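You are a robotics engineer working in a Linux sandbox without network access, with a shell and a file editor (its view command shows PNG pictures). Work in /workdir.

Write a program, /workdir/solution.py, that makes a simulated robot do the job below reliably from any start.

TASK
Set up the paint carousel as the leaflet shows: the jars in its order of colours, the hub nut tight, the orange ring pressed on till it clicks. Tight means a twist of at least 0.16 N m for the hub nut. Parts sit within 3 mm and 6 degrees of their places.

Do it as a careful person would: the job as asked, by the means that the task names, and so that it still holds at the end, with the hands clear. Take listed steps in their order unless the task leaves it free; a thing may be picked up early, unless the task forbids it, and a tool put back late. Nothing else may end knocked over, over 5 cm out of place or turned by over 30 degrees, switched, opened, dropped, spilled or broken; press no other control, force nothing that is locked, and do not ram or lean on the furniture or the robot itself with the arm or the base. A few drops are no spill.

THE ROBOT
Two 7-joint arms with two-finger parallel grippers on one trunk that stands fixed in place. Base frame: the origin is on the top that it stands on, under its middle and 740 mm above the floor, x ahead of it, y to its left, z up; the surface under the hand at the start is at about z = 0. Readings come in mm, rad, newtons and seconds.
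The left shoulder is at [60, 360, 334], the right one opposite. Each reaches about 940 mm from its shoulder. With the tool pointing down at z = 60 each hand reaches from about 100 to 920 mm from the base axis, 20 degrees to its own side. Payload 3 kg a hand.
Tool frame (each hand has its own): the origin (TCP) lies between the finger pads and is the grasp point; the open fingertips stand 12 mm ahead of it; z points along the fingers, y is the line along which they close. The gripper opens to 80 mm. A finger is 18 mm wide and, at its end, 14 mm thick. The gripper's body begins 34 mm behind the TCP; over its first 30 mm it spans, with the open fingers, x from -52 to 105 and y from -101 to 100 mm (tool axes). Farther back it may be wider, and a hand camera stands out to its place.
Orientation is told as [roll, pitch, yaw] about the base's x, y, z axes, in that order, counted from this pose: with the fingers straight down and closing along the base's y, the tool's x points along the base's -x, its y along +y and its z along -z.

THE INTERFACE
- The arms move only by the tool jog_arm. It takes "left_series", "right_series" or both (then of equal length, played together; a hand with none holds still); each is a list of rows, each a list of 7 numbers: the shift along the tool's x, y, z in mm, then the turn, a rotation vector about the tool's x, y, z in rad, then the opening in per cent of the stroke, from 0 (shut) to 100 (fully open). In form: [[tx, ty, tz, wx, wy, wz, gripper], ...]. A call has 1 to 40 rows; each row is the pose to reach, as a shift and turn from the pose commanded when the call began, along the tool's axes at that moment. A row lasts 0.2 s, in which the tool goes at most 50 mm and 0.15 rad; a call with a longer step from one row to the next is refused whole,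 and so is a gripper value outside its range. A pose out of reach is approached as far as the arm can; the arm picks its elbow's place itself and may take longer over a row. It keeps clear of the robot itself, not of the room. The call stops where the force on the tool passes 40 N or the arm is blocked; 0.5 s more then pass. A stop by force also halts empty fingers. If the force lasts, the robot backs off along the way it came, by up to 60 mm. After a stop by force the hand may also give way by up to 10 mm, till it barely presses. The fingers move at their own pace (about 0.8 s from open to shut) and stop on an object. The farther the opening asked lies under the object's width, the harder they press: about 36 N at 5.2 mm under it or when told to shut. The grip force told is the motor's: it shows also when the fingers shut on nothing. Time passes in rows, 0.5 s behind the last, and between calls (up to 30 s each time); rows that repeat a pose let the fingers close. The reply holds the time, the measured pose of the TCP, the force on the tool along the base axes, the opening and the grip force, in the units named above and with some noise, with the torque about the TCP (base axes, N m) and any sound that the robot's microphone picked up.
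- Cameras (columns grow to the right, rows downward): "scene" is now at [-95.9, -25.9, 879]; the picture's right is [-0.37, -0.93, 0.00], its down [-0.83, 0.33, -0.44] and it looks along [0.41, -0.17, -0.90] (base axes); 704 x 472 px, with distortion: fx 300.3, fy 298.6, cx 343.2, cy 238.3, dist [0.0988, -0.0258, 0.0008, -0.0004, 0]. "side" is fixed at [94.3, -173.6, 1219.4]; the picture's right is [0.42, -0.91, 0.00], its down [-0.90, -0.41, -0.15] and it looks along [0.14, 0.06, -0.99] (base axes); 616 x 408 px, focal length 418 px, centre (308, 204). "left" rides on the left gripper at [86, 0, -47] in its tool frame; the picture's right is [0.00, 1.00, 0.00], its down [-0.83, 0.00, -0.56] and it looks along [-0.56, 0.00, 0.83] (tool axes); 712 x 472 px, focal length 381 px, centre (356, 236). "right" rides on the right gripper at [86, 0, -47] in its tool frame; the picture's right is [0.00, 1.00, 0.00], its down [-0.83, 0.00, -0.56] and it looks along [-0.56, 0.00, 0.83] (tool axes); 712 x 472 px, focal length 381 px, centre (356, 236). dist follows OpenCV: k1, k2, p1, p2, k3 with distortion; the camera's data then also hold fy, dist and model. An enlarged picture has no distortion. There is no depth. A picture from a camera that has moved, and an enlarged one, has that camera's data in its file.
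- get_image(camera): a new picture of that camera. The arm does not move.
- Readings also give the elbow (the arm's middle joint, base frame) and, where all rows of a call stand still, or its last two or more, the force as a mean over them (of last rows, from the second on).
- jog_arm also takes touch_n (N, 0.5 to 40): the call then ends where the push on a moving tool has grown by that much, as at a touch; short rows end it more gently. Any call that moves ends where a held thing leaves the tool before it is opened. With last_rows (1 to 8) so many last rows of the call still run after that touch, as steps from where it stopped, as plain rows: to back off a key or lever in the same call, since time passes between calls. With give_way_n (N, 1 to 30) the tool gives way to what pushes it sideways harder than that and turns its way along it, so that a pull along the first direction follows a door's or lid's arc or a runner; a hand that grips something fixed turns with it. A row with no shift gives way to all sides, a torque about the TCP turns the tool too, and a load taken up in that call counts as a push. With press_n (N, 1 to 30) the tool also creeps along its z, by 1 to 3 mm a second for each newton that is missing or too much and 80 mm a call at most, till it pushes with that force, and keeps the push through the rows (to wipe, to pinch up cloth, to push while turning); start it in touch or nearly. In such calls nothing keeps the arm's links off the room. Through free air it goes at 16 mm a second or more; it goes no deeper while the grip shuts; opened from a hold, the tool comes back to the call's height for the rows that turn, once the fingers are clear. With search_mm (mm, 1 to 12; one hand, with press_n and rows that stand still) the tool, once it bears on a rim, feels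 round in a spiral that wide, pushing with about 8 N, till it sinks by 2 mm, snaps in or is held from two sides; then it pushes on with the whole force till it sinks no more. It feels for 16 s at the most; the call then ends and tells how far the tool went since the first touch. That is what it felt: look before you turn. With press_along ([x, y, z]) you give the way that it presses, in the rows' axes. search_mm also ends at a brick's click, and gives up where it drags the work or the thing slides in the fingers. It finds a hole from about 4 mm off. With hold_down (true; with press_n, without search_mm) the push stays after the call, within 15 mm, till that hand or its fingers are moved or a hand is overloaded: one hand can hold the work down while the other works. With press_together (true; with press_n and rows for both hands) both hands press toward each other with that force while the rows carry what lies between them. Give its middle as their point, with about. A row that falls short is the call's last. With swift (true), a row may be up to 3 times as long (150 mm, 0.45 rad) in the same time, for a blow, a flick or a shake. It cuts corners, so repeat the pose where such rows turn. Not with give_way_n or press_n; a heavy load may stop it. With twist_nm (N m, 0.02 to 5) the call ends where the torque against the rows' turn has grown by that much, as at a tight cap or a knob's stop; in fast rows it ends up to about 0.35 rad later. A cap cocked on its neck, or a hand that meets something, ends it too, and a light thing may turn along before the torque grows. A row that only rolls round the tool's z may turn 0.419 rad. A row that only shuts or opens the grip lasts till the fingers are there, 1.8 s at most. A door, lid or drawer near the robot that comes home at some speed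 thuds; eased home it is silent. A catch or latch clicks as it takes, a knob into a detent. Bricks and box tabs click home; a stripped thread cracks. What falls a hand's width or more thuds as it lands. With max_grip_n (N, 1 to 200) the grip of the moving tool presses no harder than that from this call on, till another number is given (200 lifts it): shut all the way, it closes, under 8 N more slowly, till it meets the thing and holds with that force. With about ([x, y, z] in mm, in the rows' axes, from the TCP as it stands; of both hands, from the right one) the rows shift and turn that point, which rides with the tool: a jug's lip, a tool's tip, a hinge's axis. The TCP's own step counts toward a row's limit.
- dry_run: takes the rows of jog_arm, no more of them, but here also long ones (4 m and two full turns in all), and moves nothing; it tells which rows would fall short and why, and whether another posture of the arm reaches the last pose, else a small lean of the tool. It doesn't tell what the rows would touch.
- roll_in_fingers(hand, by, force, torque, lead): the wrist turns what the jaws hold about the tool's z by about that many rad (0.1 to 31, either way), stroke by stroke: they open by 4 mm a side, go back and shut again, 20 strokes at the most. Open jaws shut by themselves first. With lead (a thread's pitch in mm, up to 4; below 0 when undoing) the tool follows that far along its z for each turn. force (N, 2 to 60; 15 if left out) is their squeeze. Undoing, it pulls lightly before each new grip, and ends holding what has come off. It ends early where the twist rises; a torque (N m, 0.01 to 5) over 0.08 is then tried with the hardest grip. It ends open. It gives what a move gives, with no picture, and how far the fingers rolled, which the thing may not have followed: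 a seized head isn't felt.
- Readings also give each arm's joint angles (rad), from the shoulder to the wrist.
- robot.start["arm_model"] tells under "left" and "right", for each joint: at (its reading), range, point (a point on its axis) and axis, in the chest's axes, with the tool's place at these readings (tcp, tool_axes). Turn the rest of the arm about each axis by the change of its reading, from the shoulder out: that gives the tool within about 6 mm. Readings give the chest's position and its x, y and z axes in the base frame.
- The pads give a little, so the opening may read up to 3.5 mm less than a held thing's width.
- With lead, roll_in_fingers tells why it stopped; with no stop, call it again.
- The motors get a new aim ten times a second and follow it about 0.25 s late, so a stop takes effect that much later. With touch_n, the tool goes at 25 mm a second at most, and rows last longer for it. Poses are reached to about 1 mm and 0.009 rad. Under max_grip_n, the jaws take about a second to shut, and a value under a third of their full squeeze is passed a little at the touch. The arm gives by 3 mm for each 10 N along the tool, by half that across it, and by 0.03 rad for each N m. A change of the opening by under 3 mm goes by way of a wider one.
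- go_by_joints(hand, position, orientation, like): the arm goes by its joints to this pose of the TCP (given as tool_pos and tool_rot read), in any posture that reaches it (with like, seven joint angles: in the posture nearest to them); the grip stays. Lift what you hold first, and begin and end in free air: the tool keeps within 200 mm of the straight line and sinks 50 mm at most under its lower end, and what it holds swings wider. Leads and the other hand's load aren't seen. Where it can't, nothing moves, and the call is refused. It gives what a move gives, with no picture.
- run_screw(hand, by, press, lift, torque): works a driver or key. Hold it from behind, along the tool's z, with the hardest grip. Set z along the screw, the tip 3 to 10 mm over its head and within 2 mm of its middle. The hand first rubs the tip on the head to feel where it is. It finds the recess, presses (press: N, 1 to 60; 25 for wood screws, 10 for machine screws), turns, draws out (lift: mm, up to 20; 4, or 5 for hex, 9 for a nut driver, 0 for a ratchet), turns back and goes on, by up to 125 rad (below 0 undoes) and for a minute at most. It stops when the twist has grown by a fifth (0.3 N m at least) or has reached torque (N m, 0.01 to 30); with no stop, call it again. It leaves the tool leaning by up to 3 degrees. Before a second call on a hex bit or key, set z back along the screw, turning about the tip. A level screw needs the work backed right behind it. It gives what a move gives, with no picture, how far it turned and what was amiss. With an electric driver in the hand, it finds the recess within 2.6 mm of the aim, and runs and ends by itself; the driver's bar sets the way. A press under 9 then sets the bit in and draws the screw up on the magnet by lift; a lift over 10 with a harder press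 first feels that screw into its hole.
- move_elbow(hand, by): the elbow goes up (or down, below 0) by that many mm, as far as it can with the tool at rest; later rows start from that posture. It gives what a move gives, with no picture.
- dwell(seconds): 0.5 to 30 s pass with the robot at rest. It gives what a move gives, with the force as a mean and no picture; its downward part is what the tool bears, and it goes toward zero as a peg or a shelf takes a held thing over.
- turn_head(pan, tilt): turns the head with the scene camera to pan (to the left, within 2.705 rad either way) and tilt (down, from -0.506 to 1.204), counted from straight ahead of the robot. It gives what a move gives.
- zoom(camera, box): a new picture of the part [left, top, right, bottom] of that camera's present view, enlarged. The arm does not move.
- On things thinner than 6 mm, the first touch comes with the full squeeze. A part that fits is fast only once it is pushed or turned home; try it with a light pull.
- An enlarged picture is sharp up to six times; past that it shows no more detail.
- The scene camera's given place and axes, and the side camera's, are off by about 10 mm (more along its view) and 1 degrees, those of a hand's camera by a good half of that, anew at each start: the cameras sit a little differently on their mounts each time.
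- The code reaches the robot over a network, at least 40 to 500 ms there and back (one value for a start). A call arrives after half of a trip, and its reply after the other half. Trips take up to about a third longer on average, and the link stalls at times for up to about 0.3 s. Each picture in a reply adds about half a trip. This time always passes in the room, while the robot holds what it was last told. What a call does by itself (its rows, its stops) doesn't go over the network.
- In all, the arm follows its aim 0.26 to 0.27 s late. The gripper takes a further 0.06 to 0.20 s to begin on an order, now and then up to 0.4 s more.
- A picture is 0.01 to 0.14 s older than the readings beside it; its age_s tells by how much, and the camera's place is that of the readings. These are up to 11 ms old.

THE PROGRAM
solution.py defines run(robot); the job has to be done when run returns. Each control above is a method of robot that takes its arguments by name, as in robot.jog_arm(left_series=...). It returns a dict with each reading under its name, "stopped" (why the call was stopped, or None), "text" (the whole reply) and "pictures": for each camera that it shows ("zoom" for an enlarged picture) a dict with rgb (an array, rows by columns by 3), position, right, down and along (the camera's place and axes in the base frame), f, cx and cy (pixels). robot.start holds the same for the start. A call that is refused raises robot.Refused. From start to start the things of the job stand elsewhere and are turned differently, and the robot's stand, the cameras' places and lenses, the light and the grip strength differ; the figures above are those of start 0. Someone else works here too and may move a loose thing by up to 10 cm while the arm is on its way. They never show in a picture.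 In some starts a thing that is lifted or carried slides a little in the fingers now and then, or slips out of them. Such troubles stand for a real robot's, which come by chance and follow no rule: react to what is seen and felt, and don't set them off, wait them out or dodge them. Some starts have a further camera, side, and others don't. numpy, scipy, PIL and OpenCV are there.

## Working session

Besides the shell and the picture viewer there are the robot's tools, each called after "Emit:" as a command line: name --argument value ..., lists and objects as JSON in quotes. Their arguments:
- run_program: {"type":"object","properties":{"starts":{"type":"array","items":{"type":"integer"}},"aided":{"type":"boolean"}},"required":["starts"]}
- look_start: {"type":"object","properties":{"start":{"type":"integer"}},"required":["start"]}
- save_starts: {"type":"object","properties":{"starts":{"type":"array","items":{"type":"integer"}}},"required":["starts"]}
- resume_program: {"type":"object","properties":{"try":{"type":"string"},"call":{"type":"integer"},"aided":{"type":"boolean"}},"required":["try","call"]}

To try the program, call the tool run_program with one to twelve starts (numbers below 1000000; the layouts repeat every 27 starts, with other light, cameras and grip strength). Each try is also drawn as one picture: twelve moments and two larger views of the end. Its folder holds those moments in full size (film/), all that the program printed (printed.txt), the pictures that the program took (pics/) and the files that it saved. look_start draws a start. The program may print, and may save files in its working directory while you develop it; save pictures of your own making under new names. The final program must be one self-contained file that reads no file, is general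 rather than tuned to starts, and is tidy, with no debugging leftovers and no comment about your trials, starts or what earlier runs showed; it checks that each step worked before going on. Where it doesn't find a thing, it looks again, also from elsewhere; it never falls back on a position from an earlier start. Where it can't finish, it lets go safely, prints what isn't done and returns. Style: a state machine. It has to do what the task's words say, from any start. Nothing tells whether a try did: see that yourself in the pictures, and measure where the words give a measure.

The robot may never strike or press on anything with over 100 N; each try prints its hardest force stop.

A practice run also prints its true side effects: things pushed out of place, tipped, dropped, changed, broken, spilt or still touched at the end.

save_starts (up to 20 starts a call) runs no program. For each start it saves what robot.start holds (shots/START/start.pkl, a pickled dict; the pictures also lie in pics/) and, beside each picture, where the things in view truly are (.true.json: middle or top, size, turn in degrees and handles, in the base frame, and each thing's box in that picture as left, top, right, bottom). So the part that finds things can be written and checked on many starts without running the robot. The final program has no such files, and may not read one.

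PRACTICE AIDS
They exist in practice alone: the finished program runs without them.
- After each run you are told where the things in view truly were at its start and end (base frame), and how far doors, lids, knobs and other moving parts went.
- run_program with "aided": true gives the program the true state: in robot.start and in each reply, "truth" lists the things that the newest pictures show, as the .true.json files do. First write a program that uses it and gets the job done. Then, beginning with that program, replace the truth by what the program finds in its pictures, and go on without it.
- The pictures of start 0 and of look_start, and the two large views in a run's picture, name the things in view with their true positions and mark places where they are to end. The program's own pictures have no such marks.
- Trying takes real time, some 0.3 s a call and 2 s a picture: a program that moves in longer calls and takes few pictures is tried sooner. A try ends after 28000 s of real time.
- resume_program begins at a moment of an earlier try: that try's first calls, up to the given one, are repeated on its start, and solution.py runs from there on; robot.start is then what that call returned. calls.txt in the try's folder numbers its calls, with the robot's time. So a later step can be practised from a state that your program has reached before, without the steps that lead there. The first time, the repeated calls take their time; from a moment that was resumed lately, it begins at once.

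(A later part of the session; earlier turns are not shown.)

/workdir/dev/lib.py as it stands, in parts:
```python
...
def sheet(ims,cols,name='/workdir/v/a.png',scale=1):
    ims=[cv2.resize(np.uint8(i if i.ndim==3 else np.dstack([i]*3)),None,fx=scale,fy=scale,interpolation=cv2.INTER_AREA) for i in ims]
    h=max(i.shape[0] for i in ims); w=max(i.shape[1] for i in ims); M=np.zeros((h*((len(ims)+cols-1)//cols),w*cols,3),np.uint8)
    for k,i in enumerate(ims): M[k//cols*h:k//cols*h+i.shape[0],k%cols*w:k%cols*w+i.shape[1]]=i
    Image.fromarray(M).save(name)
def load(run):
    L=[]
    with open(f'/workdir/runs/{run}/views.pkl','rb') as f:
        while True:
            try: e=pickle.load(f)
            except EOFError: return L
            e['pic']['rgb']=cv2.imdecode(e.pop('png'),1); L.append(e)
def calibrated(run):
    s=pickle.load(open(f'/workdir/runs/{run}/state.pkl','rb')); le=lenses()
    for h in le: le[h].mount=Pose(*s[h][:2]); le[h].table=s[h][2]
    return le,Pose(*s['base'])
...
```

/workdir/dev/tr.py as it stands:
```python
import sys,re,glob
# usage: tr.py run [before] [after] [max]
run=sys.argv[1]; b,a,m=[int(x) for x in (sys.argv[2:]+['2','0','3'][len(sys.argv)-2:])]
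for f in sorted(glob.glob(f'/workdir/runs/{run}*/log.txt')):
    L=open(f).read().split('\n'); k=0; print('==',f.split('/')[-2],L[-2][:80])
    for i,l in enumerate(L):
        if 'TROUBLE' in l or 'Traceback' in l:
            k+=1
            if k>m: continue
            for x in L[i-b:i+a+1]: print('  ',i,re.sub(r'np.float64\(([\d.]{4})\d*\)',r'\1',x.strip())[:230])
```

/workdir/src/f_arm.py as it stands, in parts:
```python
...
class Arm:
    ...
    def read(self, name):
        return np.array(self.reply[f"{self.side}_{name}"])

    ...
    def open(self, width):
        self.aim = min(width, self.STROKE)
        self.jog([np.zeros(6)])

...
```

```bash
cd /workdir; python3 dev/tr.py 028 6 0 12 | cut -c1-220 | head -230
```

```text
== 028_start1 END calls 775 dry 194 real 1208
   838 pic 92 right ('TRUE', [333.0, -286.0, 95.0], 14.0, 0, 'in tool', [0.5, -0.1, 18.4])
   838 slid [0.   0.   0.32] [-0.  0.  0.] (0.85, 48)
   838 SEAT cup real 1001
   838 617 994.9 jog r 5 {'touch_n': 4} [336.4, -283.6, 81.2] [-0.002, -0.002, 0.784] F [0.0, -0.3, -0.3] Mz 0.02 o 52.2 q3 -1.276
   838 618 996.2 jog r 5 {'touch_n': 4} [335.3, -284.7, 72.6] [0.002, 0.0, 0.784] F [-0.2, -0.3, -0.7] Mz -0.02 o 52.2 q3 -1.393 right hand out of reach, approached as far as the arm can: row 3 (row 3: the arm would meet
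   838 619 997.3 jog r 12 {'touch_n': 4} [335.5, -284.7, 72.7] [0.002, 0.0, 0.784] F [-0.8, 1.3, -0.2] Mz 0.0 o 52.2 q3 -1.393 right hand out of reach, approached as far as the arm can: row 2 (row 2: the arm would meet t
   838 TROUBLE the right arm fell short of its aim
   849 pic 93 right ('TRUE', [335.0, -285.0, 95.0], 14.0, 0, 'in tool', [0.4, -0.0, 17.8])
   849 slid [ 0.    0.   -0.01] [-0. -0. -0.] (0.89, 47)
   849 SEAT cup real 1010
   849 622 1002.4 jog r 5 {'touch_n': 4} [336.2, -284.6, 81.5] [0.003, -0.007, 0.785] F [0.2, -0.9, -0.9] Mz -0.01 o 52.2 q3 -1.321
   849 623 1003.7 jog r 5 {'touch_n': 4} [335.7, -284.9, 73.8] [0.002, 0.002, 0.784] F [0.3, -0.3, -0.6] Mz -0.01 o 52.2 q3 -1.419 right hand out of reach, approached as far as the arm can: row 3 (row 3: the arm would me
   849 624 1004.8 jog r 13 {'touch_n': 4} [335.8, -285.0, 73.8] [0.004, 0.002, 0.784] F [-0.4, -0.9, -0.3] Mz 0.02 o 52.2 q3 -1.421 right hand out of reach, approached as far as the arm can: row 2 (row 2: the arm would m
   849 TROUBLE the right arm fell short of its aim
   895 pic 98 right ('TRUE', [336.0, -282.0, 95.0], -1.0, 0, 'in tool', [0.0, -0.0, 18.3])
   895 slid [0.   0.   0.23] [-0. -0. -0.] (0.60, 48)
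   895 SEAT cup real 1056
   895 656 1053.3 jog r 5 {'touch_n': 4} [334.2, -284.7, 81.1] [-0.002, 0.004, 0.78] F [0.7, 0.0, -0.1] Mz 0.04 o 52.6 q3 -1.168
   895 657 1054.6 jog r 5 {'touch_n': 4} [334.8, -285.6, 73.2] [-0.002, 0.004, 0.78] F [0.0, 0.0, 0.5] Mz 0.0 o 52.6 q3 -1.379 right hand out of reach, approached as far as the arm can: row 3 (row 3: the arm would meet t
   895 658 1055.8 jog r 13 {'touch_n': 4} [334.7, -285.7, 73.2] [-0.002, 0.004, 0.78] F [-0.6, -0.1, -0.1] Mz 0.02 o 52.6 q3 -1.379 right hand out of reach, approached as far as the arm can: row 2 (row 2: the arm would m
   895 TROUBLE the right arm fell short of its aim
   906 pic 99 right ('TRUE', [336.0, -285.0, 93.0], -1.0, 0, 'in tool', [-0.4, -0.1, 18.5])
   906 slid [ 0.  -0.  -0.1] [-0.  0.  0.] (0.66, 48)
   906 SEAT cup real 1063
   906 661 1060.9 jog r 5 {'touch_n': 4} [334.4, -284.5, 82.5] [-0.005, 0.002, 0.787] F [0.4, 0.1, -0.4] Mz 0.0 o 52.6 q3 -1.272
   906 662 1062.2 jog r 5 {'touch_n': 4} [334.3, -284.9, 72.7] [-0.004, 0.003, 0.786] F [0.6, 0.0, -0.4] Mz -0.01 o 52.6 q3 -1.398 right hand out of reach, approached as far as the arm can: row 3 (row 3: the arm would me
   906 663 1063.3 jog r 12 {'touch_n': 4} [334.3, -284.9, 72.8] [-0.003, 0.003, 0.787] F [-0.3, -0.2, -1.1] Mz 0.01 o 52.6 q3 -1.396 right hand out of reach, approached as far as the arm can: row 2 (row 2: the arm would 
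   906 TROUBLE the right arm fell short of its aim
   951 ALIGN cup real 1097
   951 pic 104 right ('TRUE', [335.0, -284.0, 94.0], -1.0, 0, 'in tool', [-0.7, -0.6, 17.3])
   951 slid [-0.    0.   -0.63] [ 0. -0. -0.] (0.74, 47)
   951 SEAT cup real 1098
   951 695 1110.8 jog r 5 {'touch_n': 4} [334.5, -285.7, 81.4] [0.0, -0.003, 0.78] F [0.0, -0.3, 0.1] Mz -0.03 o 52.3 q3 -1.271
   951 696 1112.1 jog r 5 {'touch_n': 4} [335.0, -286.1, 76.1] [0.0, -0.003, 0.78] F [-0.5, -0.9, -0.9] Mz 0.0 o 52.3 q3 -1.335 right hand out of reach, approached as far as the arm can: row 3 (row 3: the arm would meet 
   951 TROUBLE the right arm fell short of its aim
   961 ALIGN cup real 1102
   961 pic 105 right ('TRUE', [335.0, -284.0, 93.0], -2.0, 0, 'in tool', [-0.8, -0.7, 18.1])
   961 slid [-0.    0.   -0.54] [-0. -0.  0.] (0.87, 47)
   961 SEAT cup real 1103
   961 699 1116.9 jog r 5 {'touch_n': 4} [333.9, -285.9, 82.3] [-0.005, -0.009, 0.78] F [-0.3, -0.2, -1.0] Mz -0.01 o 52.3 q3 -1.26
   961 700 1118.0 jog r 5 {'touch_n': 4} [333.9, -285.9, 78.6] [-0.005, -0.009, 0.78] F [0.4, -0.4, -0.6] Mz -0.04 o 52.3 q3 -1.295 right hand out of reach, approached as far as the arm can: row 2 (row 2: the arm would m
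   961 TROUBLE the right arm fell short of its aim
   1007 pic 110 right ('TRUE', [333.0, -287.0, 93.0], -2.0, 1, 'in tool', [1.2, -0.4, 18.7])
   1007 slid [-0.    0.   -0.14] [ 0. -0.  0.] (0.85, 48)
   1007 SEAT cup real 1145
   1007 732 1165.1 jog r 5 {'touch_n': 4} [336.8, -284.0, 81.5] [0.009, 0.0, 0.785] F [0.8, 0.5, -0.2] Mz 0.01 o 52.2 q3 -1.264
   1007 733 1166.6 jog r 5 {'touch_n': 4} [335.5, -284.1, 71.8] [-0.002, 0.005, 0.785] F [-0.1, 0.6, -0.2] Mz 0.0 o 52.2 q3 -1.443 right hand out of reach, approached as far as the arm can: row 4 (row 4: joint 4 at its e
   1007 734 1167.7 jog r 12 {'touch_n': 4} [335.5, -284.1, 71.8] [-0.002, 0.005, 0.785] F [0.1, -0.1, -0.1] Mz 0.01 o 52.2 q3 -1.443 right hand out of reach, approached as far as the arm can: row 2 (row 2: the arm would 
   1007 TROUBLE the right arm fell short of its aim
   1018 pic 111 right ('TRUE', [336.0, -285.0, 94.0], -2.0, 0, 'in tool', [0.6, -0.1, 17.9])
   1018 slid [-0.    0.    0.09] [-0. -0. -0.] (0.83, 48)
   1018 SEAT cup real 1153
   1018 737 1172.7 jog r 5 {'touch_n': 4} [335.1, -283.6, 83.3] [0.005, 0.005, 0.78] F [-0.1, 0.0, -0.2] Mz 0.02 o 52.2 q3 -1.297
   1018 738 1174.1 jog r 5 {'touch_n': 4} [334.6, -284.8, 73.4] [0.0, 0.004, 0.789] F [-0.3, -0.3, -0.5] Mz 0.01 o 52.2 q3 -1.417 right hand out of reach, approached as far as the arm can: row 3 (row 3: the arm would mee
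   1018 739 1175.2 jog r 13 {'touch_n': 4} [334.7, -284.8, 73.5] [0.0, 0.002, 0.789] F [-0.2, 0.7, -0.4] Mz -0.01 o 52.2 q3 -1.417 right hand out of reach, approached as far as the arm can: row 2 (row 2: the arm would me
   1018 TROUBLE the right arm fell short of its aim
   1063 ALIGN cup real 1199
   1063 pic 116 right ('TRUE', [335.0, -285.0, 99.0], -2.0, 0, 'in tool', [-0.4, -0.2, 17.6])
   1063 slid [ 0.  -0.  -0.3] [-0. -0. -0.] (0.70, 47)
   1063 SEAT cup real 1200
   1063 771 1223.8 jog r 5 {'touch_n': 4} [334.4, -284.7, 80.0] [0.002, 0.0, 0.778] F [-0.1, -0.7, 0.0] Mz -0.01 o 52.3 q3 -1.194
   1063 772 1224.9 jog r 5 {'touch_n': 4} [334.5, -284.7, 76.3] [0.002, 0.0, 0.778] F [-0.4, -0.2, 0.6] Mz -0.02 o 52.3 q3 -1.342 right hand out of reach, approached as far as the arm can: row 2 (row 2: the arm would mee
   1063 TROUBLE the right arm fell short of its aim
== 028_start2 END calls 765 dry 240 real 1132
   219 pic 28 right
   219 slid [ 0.    0.   -0.03] [ 0. -0.  0.] (0.69, 76)
   219 THREAD nut real 390
   219 178 247.3 jog r 4 {'touch_n': 4} [370.7, -9.5, 139.2] [-0.005, -0.004, -2.615] F [0.3, 0.7, -0.9] Mz 0.0 o 31.5 q3 0.04
   219 179 248.8 jog r 5 {'touch_n': 4} [369.2, -10.3, 122.9] [-0.005, -0.004, -2.615] F [-0.2, -0.7, -1.9] Mz 0.0 o 31.5 q3 0.044
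   219 180 250.4 jog r 8 {'touch_n': 4} [368.4, -9.5, 117.4] [-0.012, 0.004, -2.614] F [1.2, -0.1, -1.1] Mz -0.02 o 31.5 q3 0.049 stopped in row 5 (right hand): the force on the tool changed by as much as was asked; the 
   219 TROUBLE it does not meet the stud as it should
   984 RELEASE scrubber real 1086
   984 724 1009.5 jog l 1  [335.1, -183.7, 73.3] [0.003, 0.003, -1.838] F [0.1, 0.6, 1.3] Mz 0.03 o 26.1 q3 0.531
   984 725 1011.3 jog l 6  [334.5, -181.3, 135.7] [0.003, 0.003, -1.838] F [0.4, 0.0, -1.2] Mz 0.02 o 26.1 q3 0.609
   984 VERIFY scrubber real 1088
   984 pic 98 left ('TRUE', [335.0, -184.0, 33.0], 144.0, 0, 'in tool', [-2.8, 0.9, 102.7])
   984 recognise scrubber [ 335.28 -184.56    9.  ] [0. 0. 0.] 0.000 q 0.00 n 0 None False
   984 TROUBLE it is not seen in its place
== 028_start3 END calls 448 dry 167 real 747
   211 174 249.1 jog r 2 {'max_grip_n': 200} [298.6, -464.3, 22.7] [0.002, 0.007, -1.595] F [-0.6, 0.8, 0.2] Mz 0.07 o 39.7 q3 1.983
   211 pic 27 right ('TRUE', [298.0, -465.0, 16.0], 29.0, 0, 'in tool', [-0.8, -0.6, 6.7])
   211 held [-0.88  0.   22.69] seen [-0.86 -0.   22.14] [ 0.   -0.01  0.  ] (0.80, 108)
   211 CARRY turntable real 387
   211 176 251.1 jog r 5  [297.1, -466.8, 83.6] [0.0, -0.002, -1.594] F [0.2, 0.7, -3.4] Mz -0.02 o 39.7 q3 1.723
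   211 177 253.1 jog r 39  [326.3, -449.8, 192.7] [-0.005, 0.0, -1.527] F [-0.8, 0.9, 0.4] Mz 0.0 o 0.0 q3 1.269 stopped in row 7 (right hand): the held thing left the tool; the commanded pose is now the measured one
   211 TROUBLE the right arm was stopped: stopped in row 7 (right hand): the held thing left the tool; the commanded pose is now the measured one
   300 247 327.4 jog l 8 {'touch_n': 4} [520.5, 322.5, 17.6] [-0.002, -0.005, -0.257] F [-0.3, 0.1, 0.9] Mz 0.0 o 56.0 q3 0.089
   300 248 329.4 jog l 2 {'max_grip_n': 25} [520.5, 322.3, 17.6] [-0.002, -0.005, -0.265] F [0.0, 0.0, 1.0] Mz 0.01 o 31.5 q3 0.091
   300 pic 35 left
   300 held [-0.21  0.   17.6 ] seen [-0.21  0.   17.55] [-0. -0. -0.] (0.73, 88)
   300 CARRY nut real 479
   300 250 332.2 jog l 5  [521.1, 321.1, 79.8] [0.002, -0.002, -0.257] F [-0.1, -0.1, -0.1] Mz 0.02 o 0.0 q3 0.154 stopped in row 5 (left hand): the held thing left the tool; the commanded pose is now the measured one
   300 TROUBLE the left arm was stopped: stopped in row 5 (left hand): the held thing left the tool; the commanded pose is now the measured one
   337 pic 40 left
   337 slid [ 0.    0.   -0.16] [0. 0. 0.] (0.63, 85)
   337 THREAD nut real 517
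   337 277 372.2 jog l 4 {'touch_n': 4} [371.0, -109.9, 140.8] [-0.002, 0.012, 0.003] F [-0.2, -0.4, -0.7] Mz -0.07 o 31.4 q3 0.391
   337 278 373.9 jog l 5 {'touch_n': 4} [370.7, -109.1, 124.1] [0.001, 0.009, -0.002] F [-0.5, 1.1, -0.8] Mz 0.01 o 31.4 q3 0.374
   337 279 375.5 jog l 8 {'touch_n': 4} [369.9, -109.6, 119.9] [0.001, 0.009, -0.002] F [1.1, 0.1, 0.4] Mz 0.0 o 31.4 q3 0.37 stopped in row 5 (left hand): the force on the tool changed by as much as was asked; the comma
   337 TROUBLE it does not meet the stud as it should
   383 pic 45 left
   383 slid [ 0.    0.   -0.07] [0. 0. 0.] (0.60, 79)
   383 THREAD nut real 565
   383 311 419.9 jog l 4 {'touch_n': 4} [370.8, -110.2, 140.0] [0.003, -0.002, -0.003] F [0.1, -0.9, -0.9] Mz 0.0 o 30.6 q3 0.356
   383 312 421.6 jog l 5 {'touch_n': 4} [371.2, -110.7, 124.9] [0.002, -0.002, 0.0] F [1.1, -0.1, -1.4] Mz 0.0 o 30.6 q3 0.344
   383 313 423.4 jog l 9 {'touch_n': 4} [371.1, -110.3, 119.1] [0.002, -0.002, 0.0] F [-0.4, 0.7, 0.1] Mz 0.0 o 30.6 q3 0.339 stopped in row 6 (left hand): the force on the tool changed by as much as was asked; the comma
   383 TROUBLE it does not meet the stud as it should
   394 pic 46 left
   394 slid [ 0.   -0.    0.05] [-0.  0. -0.] (0.62, 79)
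   394 THREAD nut real 576
   394 316 428.6 jog l 4 {'touch_n': 4} [371.0, -110.7, 140.2] [-0.007, -0.005, 0.0] F [-0.3, -0.2, -1.2] Mz -0.01 o 30.6 q3 0.353
   394 317 430.2 jog l 5 {'touch_n': 4} [371.8, -110.7, 124.7] [0.002, -0.007, 0.001] F [0.4, 0.4, -0.8] Mz 0.01 o 30.6 q3 0.337
   394 318 432.1 jog l 9 {'touch_n': 4} [371.2, -111.5, 118.7] [0.002, -0.005, 0.0] F [-0.5, -1.0, 0.3] Mz -0.01 o 30.6 q3 0.333 stopped in row 6 (left hand): the force on the tool changed by as much as was asked; the co
   394 TROUBLE it does not meet the stud as it should
   423 336 455.8 jog l 5  [400.1, 380.5, 185.1] [-0.002, 0.002, 1.566] F [0.1, -0.4, 0.0] Mz 0.01 o 46.6 q3 -0.023
   423 337 460.6 go_ l 0  [400.6, 380.1, 184.8] [-0.002, -0.002, -1.309] F [0.5, 0.1, -0.1] Mz -0.04 o 46.6 q3 -0.028
   423 APPROACH nut real 611
   423 340 462.3 jog l 4  [400.1, 382.4, 80.1] [0.003, 0.002, -1.307] F [-0.5, 0.0, -0.5] Mz -0.05 o 56.4 q3 -0.045
   423 pic 49 left
   423 recognise nut [400.99 377.91   0.  ] [ 0.63 -1.73  0.  ] 0.000 q 0.30 n 79 [-0.7   0.17 -0.66] 0.91492987
   423 TROUBLE it is no longer where it was
   460 pic 54 left
   460 slid [ 0.    0.   -0.15] [0. 0. 0.] (0.61, 85)
   460 THREAD nut real 647
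   460 368 501.5 jog l 4 {'touch_n': 4} [370.7, -109.7, 141.4] [0.002, -0.004, 0.009] F [-0.5, -0.6, -0.5] Mz -0.02 o 31.9 q3 0.454
   460 369 503.2 jog l 5 {'touch_n': 4} [370.7, -109.3, 124.8] [0.01, -0.007, 0.0] F [0.2, 0.2, -0.3] Mz -0.01 o 31.9 q3 0.435
   460 370 504.7 jog l 8 {'touch_n': 4} [370.7, -110.1, 120.0] [0.005, -0.005, -0.007] F [0.0, -1.1, 0.4] Mz 0.02 o 31.9 q3 0.433 stopped in row 4 (left hand): the force on the tool changed by as much as was asked; the c
   460 TROUBLE it does not meet the stud as it should
   489 388 528.9 jog l 5  [397.5, 385.4, 186.1] [0.005, -0.007, 1.311] F [-0.3, -0.2, 0.7] Mz 0.02 o 46.9 q3 -0.04
   489 389 533.4 go_ l 0  [399.3, 384.1, 185.0] [0.0, -0.002, -1.309] F [0.3, -0.4, -0.7] Mz 0.0 o 46.9 q3 -0.028
   489 APPROACH nut real 675
   489 392 535.2 jog l 4  [398.6, 382.0, 79.5] [0.0, -0.002, -1.309] F [-0.1, -0.2, -0.7] Mz -0.01 o 55.8 q3 -0.035
   489 pic 57 left
   489 recognise nut [400.54 382.91   0.  ] [ 1.38 -0.67  0.  ] 0.000 q 0.25 n 80 [-0.7   0.17 -0.69] 0.8026952
   489 TROUBLE it is no longer where it was
   526 pic 62 left
   526 slid [-0.   -0.    0.14] [-0. -0.  0.] (0.59, 82)
   526 THREAD nut real 712
   526 420 574.3 jog l 5 {'touch_n': 4} [371.3, -110.5, 141.1] [-0.003, 0.005, -0.003] F [0.2, -0.6, -0.6] Mz -0.02 o 30.8 q3 0.503
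   526 421 576.0 jog l 5 {'touch_n': 4} [370.4, -110.1, 122.9] [-0.005, -0.004, -0.003] F [0.1, -0.7, -1.4] Mz 0.0 o 30.8 q3 0.476
   526 422 577.6 jog l 8 {'touch_n': 4} [371.3, -110.3, 118.8] [-0.005, -0.002, -0.003] F [-0.4, -0.5, -0.4] Mz 0.0 o 30.8 q3 0.471 stopped in row 5 (left hand): the force on the tool changed by as much as was asked; the
   526 TROUBLE it does not meet the stud as it should
   555 440 602.3 jog l 5  [398.7, 389.7, 184.7] [-0.005, -0.002, 1.567] F [-0.5, -0.4, 0.3] Mz 0.01 o 45.7 q3 0.063
   555 441 606.6 go_ l 0  [398.9, 389.9, 184.6] [0.0, -0.002, -1.047] F [-0.2, 0.3, -0.2] Mz 0.01 o 45.7 q3 -0.014
   555 APPROACH nut real 742
   555 444 608.4 jog l 4  [399.1, 391.4, 80.8] [0.0, -0.002, -1.047] F [0.3, -0.1, 0.2] Mz 0.01 o 55.9 q3 -0.024
   555 pic 65 left
   555 recognise nut [400.87 389.18   0.  ] [ 1.99 -1.01  0.  ] 0.000 q 0.28 n 79 [-0.65  0.18 -0.71] 0.74497837
   555 TROUBLE it is no longer where it was
== 028_start5 END calls 391 dry 91 real 767
   86 73 135.5 jog l 2 {'max_grip_n': 25} [281.1, -167.9, 16.9] [-0.002, -0.002, 0.0] F [0.6, 0.3, -0.2] Mz -0.01 o 31.0 q3 0.03
   86 pic 15 left
   86 held [ 1.28  0.   16.9 ] seen [ 1.28  0.   16.66] [ 0. -0. -0.] (0.80, 88)
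   86 CARRY nut real 250
   86 75 137.2 jog l 5  [278.7, -166.7, 79.5] [0.0, -0.002, 0.002] F [-0.4, 0.1, -0.8] Mz 0.02 o 31.0 q3 0.04
   86 76 144.6 jog l 32  [480.4, 380.9, 81.5] [0.003, -0.002, 1.047] F [0.2, 1.0, -0.5] Mz -0.02 o 0.3 q3 -0.466 heard: thud stopped in row 32 (left hand): the held thing left the tool; the commanded pose is now the meas
   86 TROUBLE the left arm was stopped: stopped in row 32 (left hand): the held thing left the tool; the commanded pose is now the measured one
   255 pic 36 left
   255 slid [-0.    0.    0.36] [0. 0. 0.] (0.60, 88)
   255 THREAD nut real 474
   255 202 337.2 jog l 4 {'touch_n': 4} [370.5, -109.2, 141.9] [0.005, -0.005, 0.258] F [-0.3, -0.8, -0.8] Mz -0.02 o 31.6 q3 0.469
   255 203 338.7 jog l 5 {'touch_n': 4} [372.4, -110.4, 123.2] [0.01, 0.003, 0.26] F [0.5, 0.2, 0.0] Mz -0.01 o 31.6 q3 0.45
   255 204 340.4 jog l 8 {'touch_n': 4} [372.5, -110.7, 118.7] [0.01, 0.003, 0.26] F [-0.2, -0.3, 0.0] Mz -0.02 o 31.6 q3 0.445 stopped in row 5 (left hand): the force on the tool changed by as much as was asked; the com
   255 TROUBLE it does not meet the stud as it should
   301 pic 41 left
   301 slid [0.   0.   0.11] [-0.  0. -0.] (0.68, 85)
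   301 THREAD nut real 518
   301 236 385.0 jog l 5 {'touch_n': 4} [367.0, -110.5, 140.2] [0.0, 0.009, -0.002] F [0.0, -0.2, -0.3] Mz 0.0 o 30.8 q3 0.574
   301 237 386.6 jog l 5 {'touch_n': 4} [368.9, -109.2, 121.9] [0.0, 0.009, -0.008] F [0.5, -0.3, -1.0] Mz 0.05 o 30.8 q3 0.548
   301 238 388.0 jog l 7 {'touch_n': 4} [369.2, -110.8, 118.3] [-0.002, 0.0, -0.01] F [-0.8, -0.1, -0.1] Mz -0.04 o 30.8 q3 0.538 stopped in row 4 (left hand): the force on the tool changed by as much as was asked; the c
   301 TROUBLE it does not meet the stud as it should
   312 pic 42 left
   312 slid [ 0.   -0.    0.12] [-0.  0.  0.] (0.64, 85)
   312 THREAD nut real 529
   312 241 392.9 jog l 4 {'touch_n': 4} [367.4, -110.5, 139.8] [-0.002, 0.007, -0.002] F [0.0, -0.9, -0.3] Mz 0.0 o 30.8 q3 0.562
   312 242 394.5 jog l 5 {'touch_n': 4} [368.6, -110.1, 123.1] [-0.002, 0.007, -0.002] F [-0.3, -0.5, -0.7] Mz 0.0 o 30.8 q3 0.539
   312 243 395.9 jog l 8 {'touch_n': 4} [368.9, -110.4, 118.3] [-0.003, -0.002, -0.012] F [0.4, -0.1, -0.7] Mz 0.0 o 30.8 q3 0.529 stopped in row 4 (left hand): the force on the tool changed by as much as was asked; the 
   312 TROUBLE it does not meet the stud as it should
   358 pic 47 left
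   358 slid [-0.   0.   0.6] [ 0.  0. -0.] (0.64, 87)
   358 THREAD nut real 578
   358 275 441.6 jog l 4 {'touch_n': 4} [370.3, -111.0, 142.4] [-0.002, 0.0, 0.001] F [0.2, 0.0, -0.9] Mz 0.02 o 31.5 q3 0.513
   358 276 443.2 jog l 5 {'touch_n': 4} [368.5, -109.6, 123.6] [0.0, 0.009, 0.002] F [-0.3, 0.0, -1.1] Mz 0.03 o 31.5 q3 0.496
   358 277 444.6 jog l 8 {'touch_n': 4} [370.2, -110.4, 120.1] [0.0, 0.007, 0.002] F [-0.7, -0.4, 0.5] Mz 0.0 o 31.5 q3 0.518 stopped in row 4 (left hand): the force on the tool changed by as much as was asked; the comma
   358 TROUBLE it does not meet the stud as it should
   369 pic 48 left
   369 slid [-0.    0.    0.84] [-0. -0. -0.] (0.62, 87)
   369 THREAD nut real 587
   369 280 449.5 jog l 4 {'touch_n': 4} [370.1, -110.3, 141.3] [0.0, 0.005, -0.005] F [0.9, 0.3, -1.9] Mz 0.01 o 31.5 q3 0.538
   369 281 451.1 jog l 5 {'touch_n': 4} [369.5, -109.0, 125.2] [0.0, 0.005, 0.005] F [1.0, -0.4, -1.0] Mz -0.01 o 31.5 q3 0.515
   369 282 452.5 jog l 8 {'touch_n': 4} [369.3, -112.0, 120.0] [0.0, 0.005, 0.005] F [0.1, 0.5, 0.6] Mz 0.0 o 31.5 q3 0.508 stopped in row 4 (left hand): the force on the tool changed by as much as was asked; the command
   369 TROUBLE it does not meet the stud as it should
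   415 pic 53 left
   415 slid [ 0.   -0.   -0.03] [ 0. -0.  0.] (0.63, 85)
   415 THREAD nut real 630
   415 314 496.0 jog l 4 {'touch_n': 4} [367.7, -108.9, 139.8] [0.005, 0.0, 0.009] F [-0.6, 1.1, -1.7] Mz 0.01 o 30.6 q3 0.6
   415 315 497.6 jog l 5 {'touch_n': 4} [368.4, -111.5, 123.2] [0.011, -0.005, 0.006] F [-0.5, -0.4, -1.3] Mz 0.05 o 30.6 q3 0.571
   415 316 499.4 jog l 8 {'touch_n': 4} [368.9, -110.4, 117.6] [0.011, -0.003, 0.006] F [-0.7, -0.1, -1.0] Mz -0.01 o 30.8 q3 0.562 stopped in row 6 (left hand): the force on the tool changed by as much as was asked; the
   415 TROUBLE it does not meet the stud as it should
   457 347 569.8 jog l 2 {'max_grip_n': 25} [369.9, -110.6, 101.8] [0.0, 0.0, -0.33] F [0.4, 0.1, -0.4] Mz -0.02 o 31.5 q3 0.559
   457 348 574.3 jog l 20 {'twist_nm': 0.1} [369.4, -109.9, 101.4] [-0.003, 0.0, 1.547] F [1.6, -0.3, 0.7] Mz -0.01 o 31.4 q3 1.18
   457 349 575.3 jog l 1  [369.2, -111.1, 101.4] [-0.003, 0.0, 1.547] F [-0.6, 0.8, 0.9] Mz 0.0 o 46.2 q3 1.178
   457 350 578.6 jog l 14  [370.0, -111.1, 100.1] [0.0, 0.0, -0.328] F [0.2, 0.5, -0.3] Mz 0.04 o 46.2 q3 0.583
   457 351 579.6 jog l 2  [369.2, -109.8, 100.3] [0.0, 0.0, -0.33] F [-0.9, 0.1, -0.2] Mz 0.02 o 46.2 q3 0.583
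   457 352 581.0 jog l 2 {'max_grip_n': 25} [369.2, -109.9, 100.3] [0.0, 0.0, -0.33] F [1.3, 0.2, 1.1] Mz 0.0 o 38.5 q3 0.583
   457 TROUBLE the fingers did not close on it
== 028_start6 END calls 905 dry 299 real 1395
   394 321 603.4 jog l 2 {'max_grip_n': 20} [521.2, 18.9, 34.4] [0.0, 0.0, -1.828] F [1.1, -0.9, 0.0] Mz -0.01 o 34.8 q3 0.059
   394 pic 43 left ('TRUE', [521.0, 18.0, 21.0], -40.0, 0, 'in tool', [-0.9, 0.0, 13.4])
   394 held [-0.04  0.   34.4 ] seen [-0.04  0.   33.84] [0. 0. 0.] (0.56, 79)
   394 CARRY orange real 715
   394 323 606.0 jog l 5  [520.2, 18.8, 94.8] [-0.002, 0.0, -1.828] F [-0.4, 0.1, -0.2] Mz 0.04 o 34.8 q3 0.056
   394 324 608.8 jog l 16  [438.2, -63.0, 187.1] [0.004, 0.001, -1.619] F [-0.3, 0.2, -0.4] Mz 0.01 o 4.2 q3 0.133 heard: thud stopped in row 10 (left hand): the held thing left the tool; the commanded pose is now the me
   394 TROUBLE the left arm was stopped: stopped in row 10 (left hand): the held thing left the tool; the commanded pose is now the measured one
   561 462 803.5 jog r 8 {'touch_n': 4} [173.3, 224.3, 35.2] [0.003, 0.299, 0.003] F [-0.3, 0.1, 0.7] Mz -0.01 o 60.2 q3 0.175
   561 463 806.0 jog r 2 {'max_grip_n': 20} [172.9, 223.8, 35.1] [0.003, 0.299, 0.003] F [-0.4, -0.1, 1.3] Mz 0.0 o 34.8 q3 0.175
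   561 pic 59 right ('TRUE', [172.0, 224.0, 21.0], -63.0, 0, 'in tool', [-3.3, 0.2, 13.7])
   561 held [-9.01  0.   33.96] seen [-9.01 -0.   32.28] [-0.  0.  0.] (0.66, 59)
   561 CARRY teal real 856
   561 465 809.2 jog r 5  [188.1, 224.0, 91.5] [0.002, 0.306, -0.007] F [0.7, 0.8, -0.5] Mz -0.01 o 4.4 q3 0.173 stopped in row 5 (right hand): the held thing left the tool; the commanded pose is now the measured one
   561 TROUBLE the right arm was stopped: stopped in row 5 (right hand): the held thing left the tool; the commanded pose is now the measured one
   737 620 1027.4 jog r 9 {'touch_n': 4} [303.8, 110.6, 33.5] [0.0, 0.005, 1.051] F [0.6, 0.3, 0.2] Mz -0.04 o 60.2 q3 -0.024
   737 621 1029.7 jog r 2 {'max_grip_n': 20} [303.8, 110.5, 33.4] [0.0, 0.005, 1.051] F [-0.3, 0.8, 0.4] Mz 0.01 o 34.8 q3 -0.024
   737 pic 77 right ('TRUE', [304.0, 112.0, 21.0], 68.0, 0, 'in tool', [-1.5, 0.6, 12.4])
   737 held [-0.32  0.   33.4 ] seen [-0.32 -0.   30.87] [0. 0. 0.] (0.70, 44)
   737 CARRY purple real 1021
   737 623 1032.8 jog r 5  [303.4, 110.1, 96.0] [0.002, -0.007, 1.04] F [0.0, -0.6, -0.2] Mz 0.02 o 4.4 q3 -0.026 stopped in row 5 (right hand): the held thing left the tool; the commanded pose is now the measured one
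   737 TROUBLE the right arm was stopped: stopped in row 5 (right hand): the held thing left the tool; the commanded pose is now the measured one
   838 694 1151.2 jog r 8 {'touch_n': 4} [572.3, 115.0, 34.2] [0.004, 0.0, 2.356] F [-0.3, -0.3, 0.2] Mz 0.03 o 59.8 q3 0.033
```

View /workdir/start0/pics/000_scene.png

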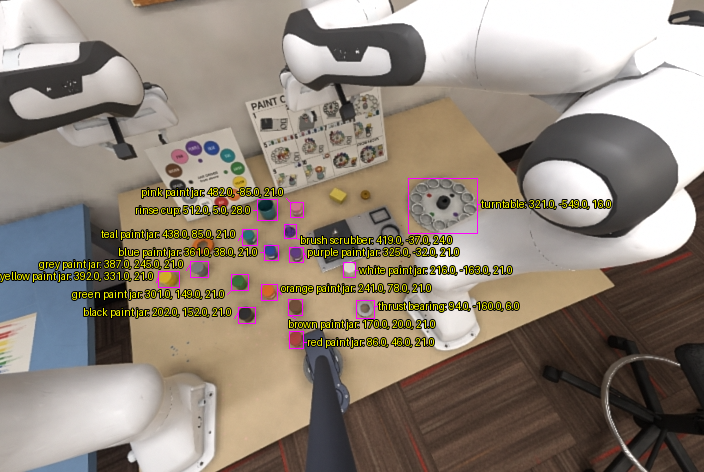

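```bash
cd /workdir && cat > /tmp/t12.py <<'E'
exec(open('/workdir/dev/lib.py').read())
# usage: run idx:name ...  crops around believed in-hand/nearest
run=sys.argv[1]; L=load(run); le,base=calibrated(run)
ims=[]
for i in map(int,sys.argv[2:]):
    e=L[i]; im=e['pic']['rgb']; c=im[150:472,180:540].copy(); c=cv2.resize(c,None,fx=1.4,fy=1.4,interpolation=cv2.INTER_CUBIC)
    cv2.putText(c,'%d %s %s'%(i,e['tag'],e['name']),(5,20),0,.6,(255,0,0),2); ims.append(c)
sheet(ims,3)
E
python3 /tmp/t12.py 028_start3 34 35 38 39 40 44 49 53 54; sed -n 296,345p runs/028_start3/log.txt | cut -c1-200
```

```text
    248 329.4 jog l 2 {'max_grip_n': 25} [520.5, 322.3, 17.6] [-0.002, -0.005, -0.265] F [0.0, 0.0, 1.0] Mz 0.01 o 31.5 q3 0.091
    pic 35 left
   held [-0.21  0.   17.6 ] seen [-0.21  0.   17.55] [-0. -0. -0.] (np.float64(0.7386363636363636), 88)
CARRY nut real 479
    250 332.2 jog l 5  [521.1, 321.1, 79.8] [0.002, -0.002, -0.257] F [-0.1, -0.1, -0.1] Mz 0.02 o 0.0 q3 0.154 stopped in row 5 (left hand): the held thing left the tool; the commanded pose is now th
  TROUBLE the left arm was stopped: stopped in row 5 (left hand): the held thing left the tool; the commanded pose is now the measured one
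nut: the left arm was stopped: stopped in row 5 (left hand): the held thing left the tool; the commanded pose is now the measured one
RECOVER nut real 481
    251 333.7 jog l 1  [521.0, 321.0, 79.7] [0.002, -0.002, -0.257] F [-0.6, -0.3, 0.0] Mz 0.01 o 56.0 q3 0.154
SEARCH nut real 482
    254 335.8 jog l 5  [521.6, 320.4, 185.7] [0.0, -0.002, -0.257] F [0.6, 0.5, 0.9] Mz 0.02 o 56.0 q3 0.197
    255 337.4 go_ l 0  [512.5, 335.0, 266.2] [0.002, 0.353, -1.051] F [0.1, -0.4, -0.8] Mz 0.02 o 56.0 q3 0.222
    256 338.7 jog l 1  [512.6, 334.9, 266.1] [0.002, 0.354, -1.049] F [0.8, -0.3, 0.0] Mz -0.02 o 80.1 q3 0.223
    pic 36 left
    259 341.6 go_ l 0  [507.5, 313.5, 266.1] [-0.002, 0.354, 0.525] F [0.6, -0.8, -0.1] Mz 0.01 o 80.1 q3 0.166
    pic 37 left
   parts {'orange': [562.0, 132.0], 'green': [425.0, 182.0], 'teal': [272.0, 232.0], 'purple': [487.0, 180.0], 'brown': [440.0, 279.0], 'black': [326.0, 170.0], 'white': [340.0, 282.0], 'ring': [541.0
CHOOSE nut real 495
PLAN nut real 495
   offers 0.0  [('left', 16, np.float64(4.5)), ('right', 16, np.float64(7.1))]
    264 351.9 go_ l 0  [548.2, 369.8, 185.0] [0.0, 0.0, -1.311] F [0.2, 0.8, 0.2] Mz -0.01 o 80.1 q3 0.134
APPROACH nut real 501
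    267 353.7 jog l 4  [547.0, 368.4, 79.2] [0.002, -0.003, -1.309] F [-0.3, -0.5, 0.4] Mz 0.03 o 55.9 q3 0.11
    pic 38 left
   recognise nut [547.71 372.12   0.  ] [-0.02  2.58  0.  ] 0.000 q 0.54 n 79 [-0.83  0.22 -1.02] 0.6917457
GRASP nut real 503
    269 356.1 jog l 5 {'touch_n': 4} [547.7, 371.6, 48.5] [-0.005, 0.002, -1.309] F [0.6, 0.2, -1.1] Mz 0.02 o 55.9 q3 0.089
    270 357.8 jog l 5 {'touch_n': 4} [548.0, 374.4, 30.7] [0.004, -0.004, -1.309] F [-0.2, -0.6, -0.2] Mz 0.05 o 55.9 q3 0.08
    271 360.0 jog l 8 {'touch_n': 4} [546.9, 371.6, 18.4] [0.0, 0.009, -1.309] F [-0.8, 0.8, -0.2] Mz 0.02 o 55.9 q3 0.058
    272 362.1 jog l 2 {'max_grip_n': 25} [546.9, 371.6, 18.4] [0.0, 0.009, -1.309] F [-0.5, 0.1, -0.7] Mz 0.01 o 31.4 q3 0.058
    pic 39 left
   held [ 0.13  0.   18.4 ] seen [ 0.13 -0.   21.48] [-0.  0.  0.] (np.float64(0.5882352941176471), 85)
CARRY nut real 508
    274 364.1 jog l 5  [547.7, 370.1, 80.8] [-0.002, 0.002, -1.309] F [0.8, 0.0, -0.2] Mz 0.01 o 31.4 q3 0.113
    275 369.9 jog l 25  [370.5, -110.4, 170.6] [-0.007, -0.003, 0.003] F [0.2, -0.6, -0.9] Mz 0.02 o 31.4 q3 0.408
ALIGN nut real 516
    pic 40 left
   slid [ 0.    0.   -0.16] [0. 0. 0.] (np.float64(0.6352941176470588), 85)
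THREAD nut real 517
    277 372.2 jog l 4 {'touch_n': 4} [371.0, -109.9, 140.8] [-0.002, 0.012, 0.003] F [-0.2, -0.4, -0.7] Mz -0.07 o 31.4 q3 0.391
    278 373.9 jog l 5 {'touch_n': 4} [370.7, -109.1, 124.1] [0.001, 0.009, -0.002] F [-0.5, 1.1, -0.8] Mz 0.01 o 31.4 q3 0.374
    279 375.5 jog l 8 {'touch_n': 4} [369.9, -109.6, 119.9] [0.001, 0.009, -0.002] F [1.1, 0.1, 0.4] Mz 0.0 o 31.4 q3 0.37 stopped in row 5 (left hand): the force on the tool changed by as much as was
  TROUBLE it does not meet the stud as it should
nut: it does not meet the stud as it should
RECOVER nut real 522
    280 378.3 jog l 3 {'touch_n': 12} [369.8, -110.8, 169.1] [0.001, 0.009, -0.002] F [0.1, 0.9, 0.0] Mz -0.02 o 31.4 q3 0.407
PUT_BACK nut real 524
    282 379.8 jog l 3  [369.8, -110.8, 184.9] [0.003, 0.009, -0.002] F [-0.1, 0.6, 0.1] Mz 0.03 o 31.4 q3 0.415
    285 385.8 jog l 21  [539.6, 281.8, 79.8] [0.002, 0.007, 0.784] F [0.8, -0.4, -0.6] Mz 0.01 o 31.4 q3 0.028
ALIGN nut real 531
```

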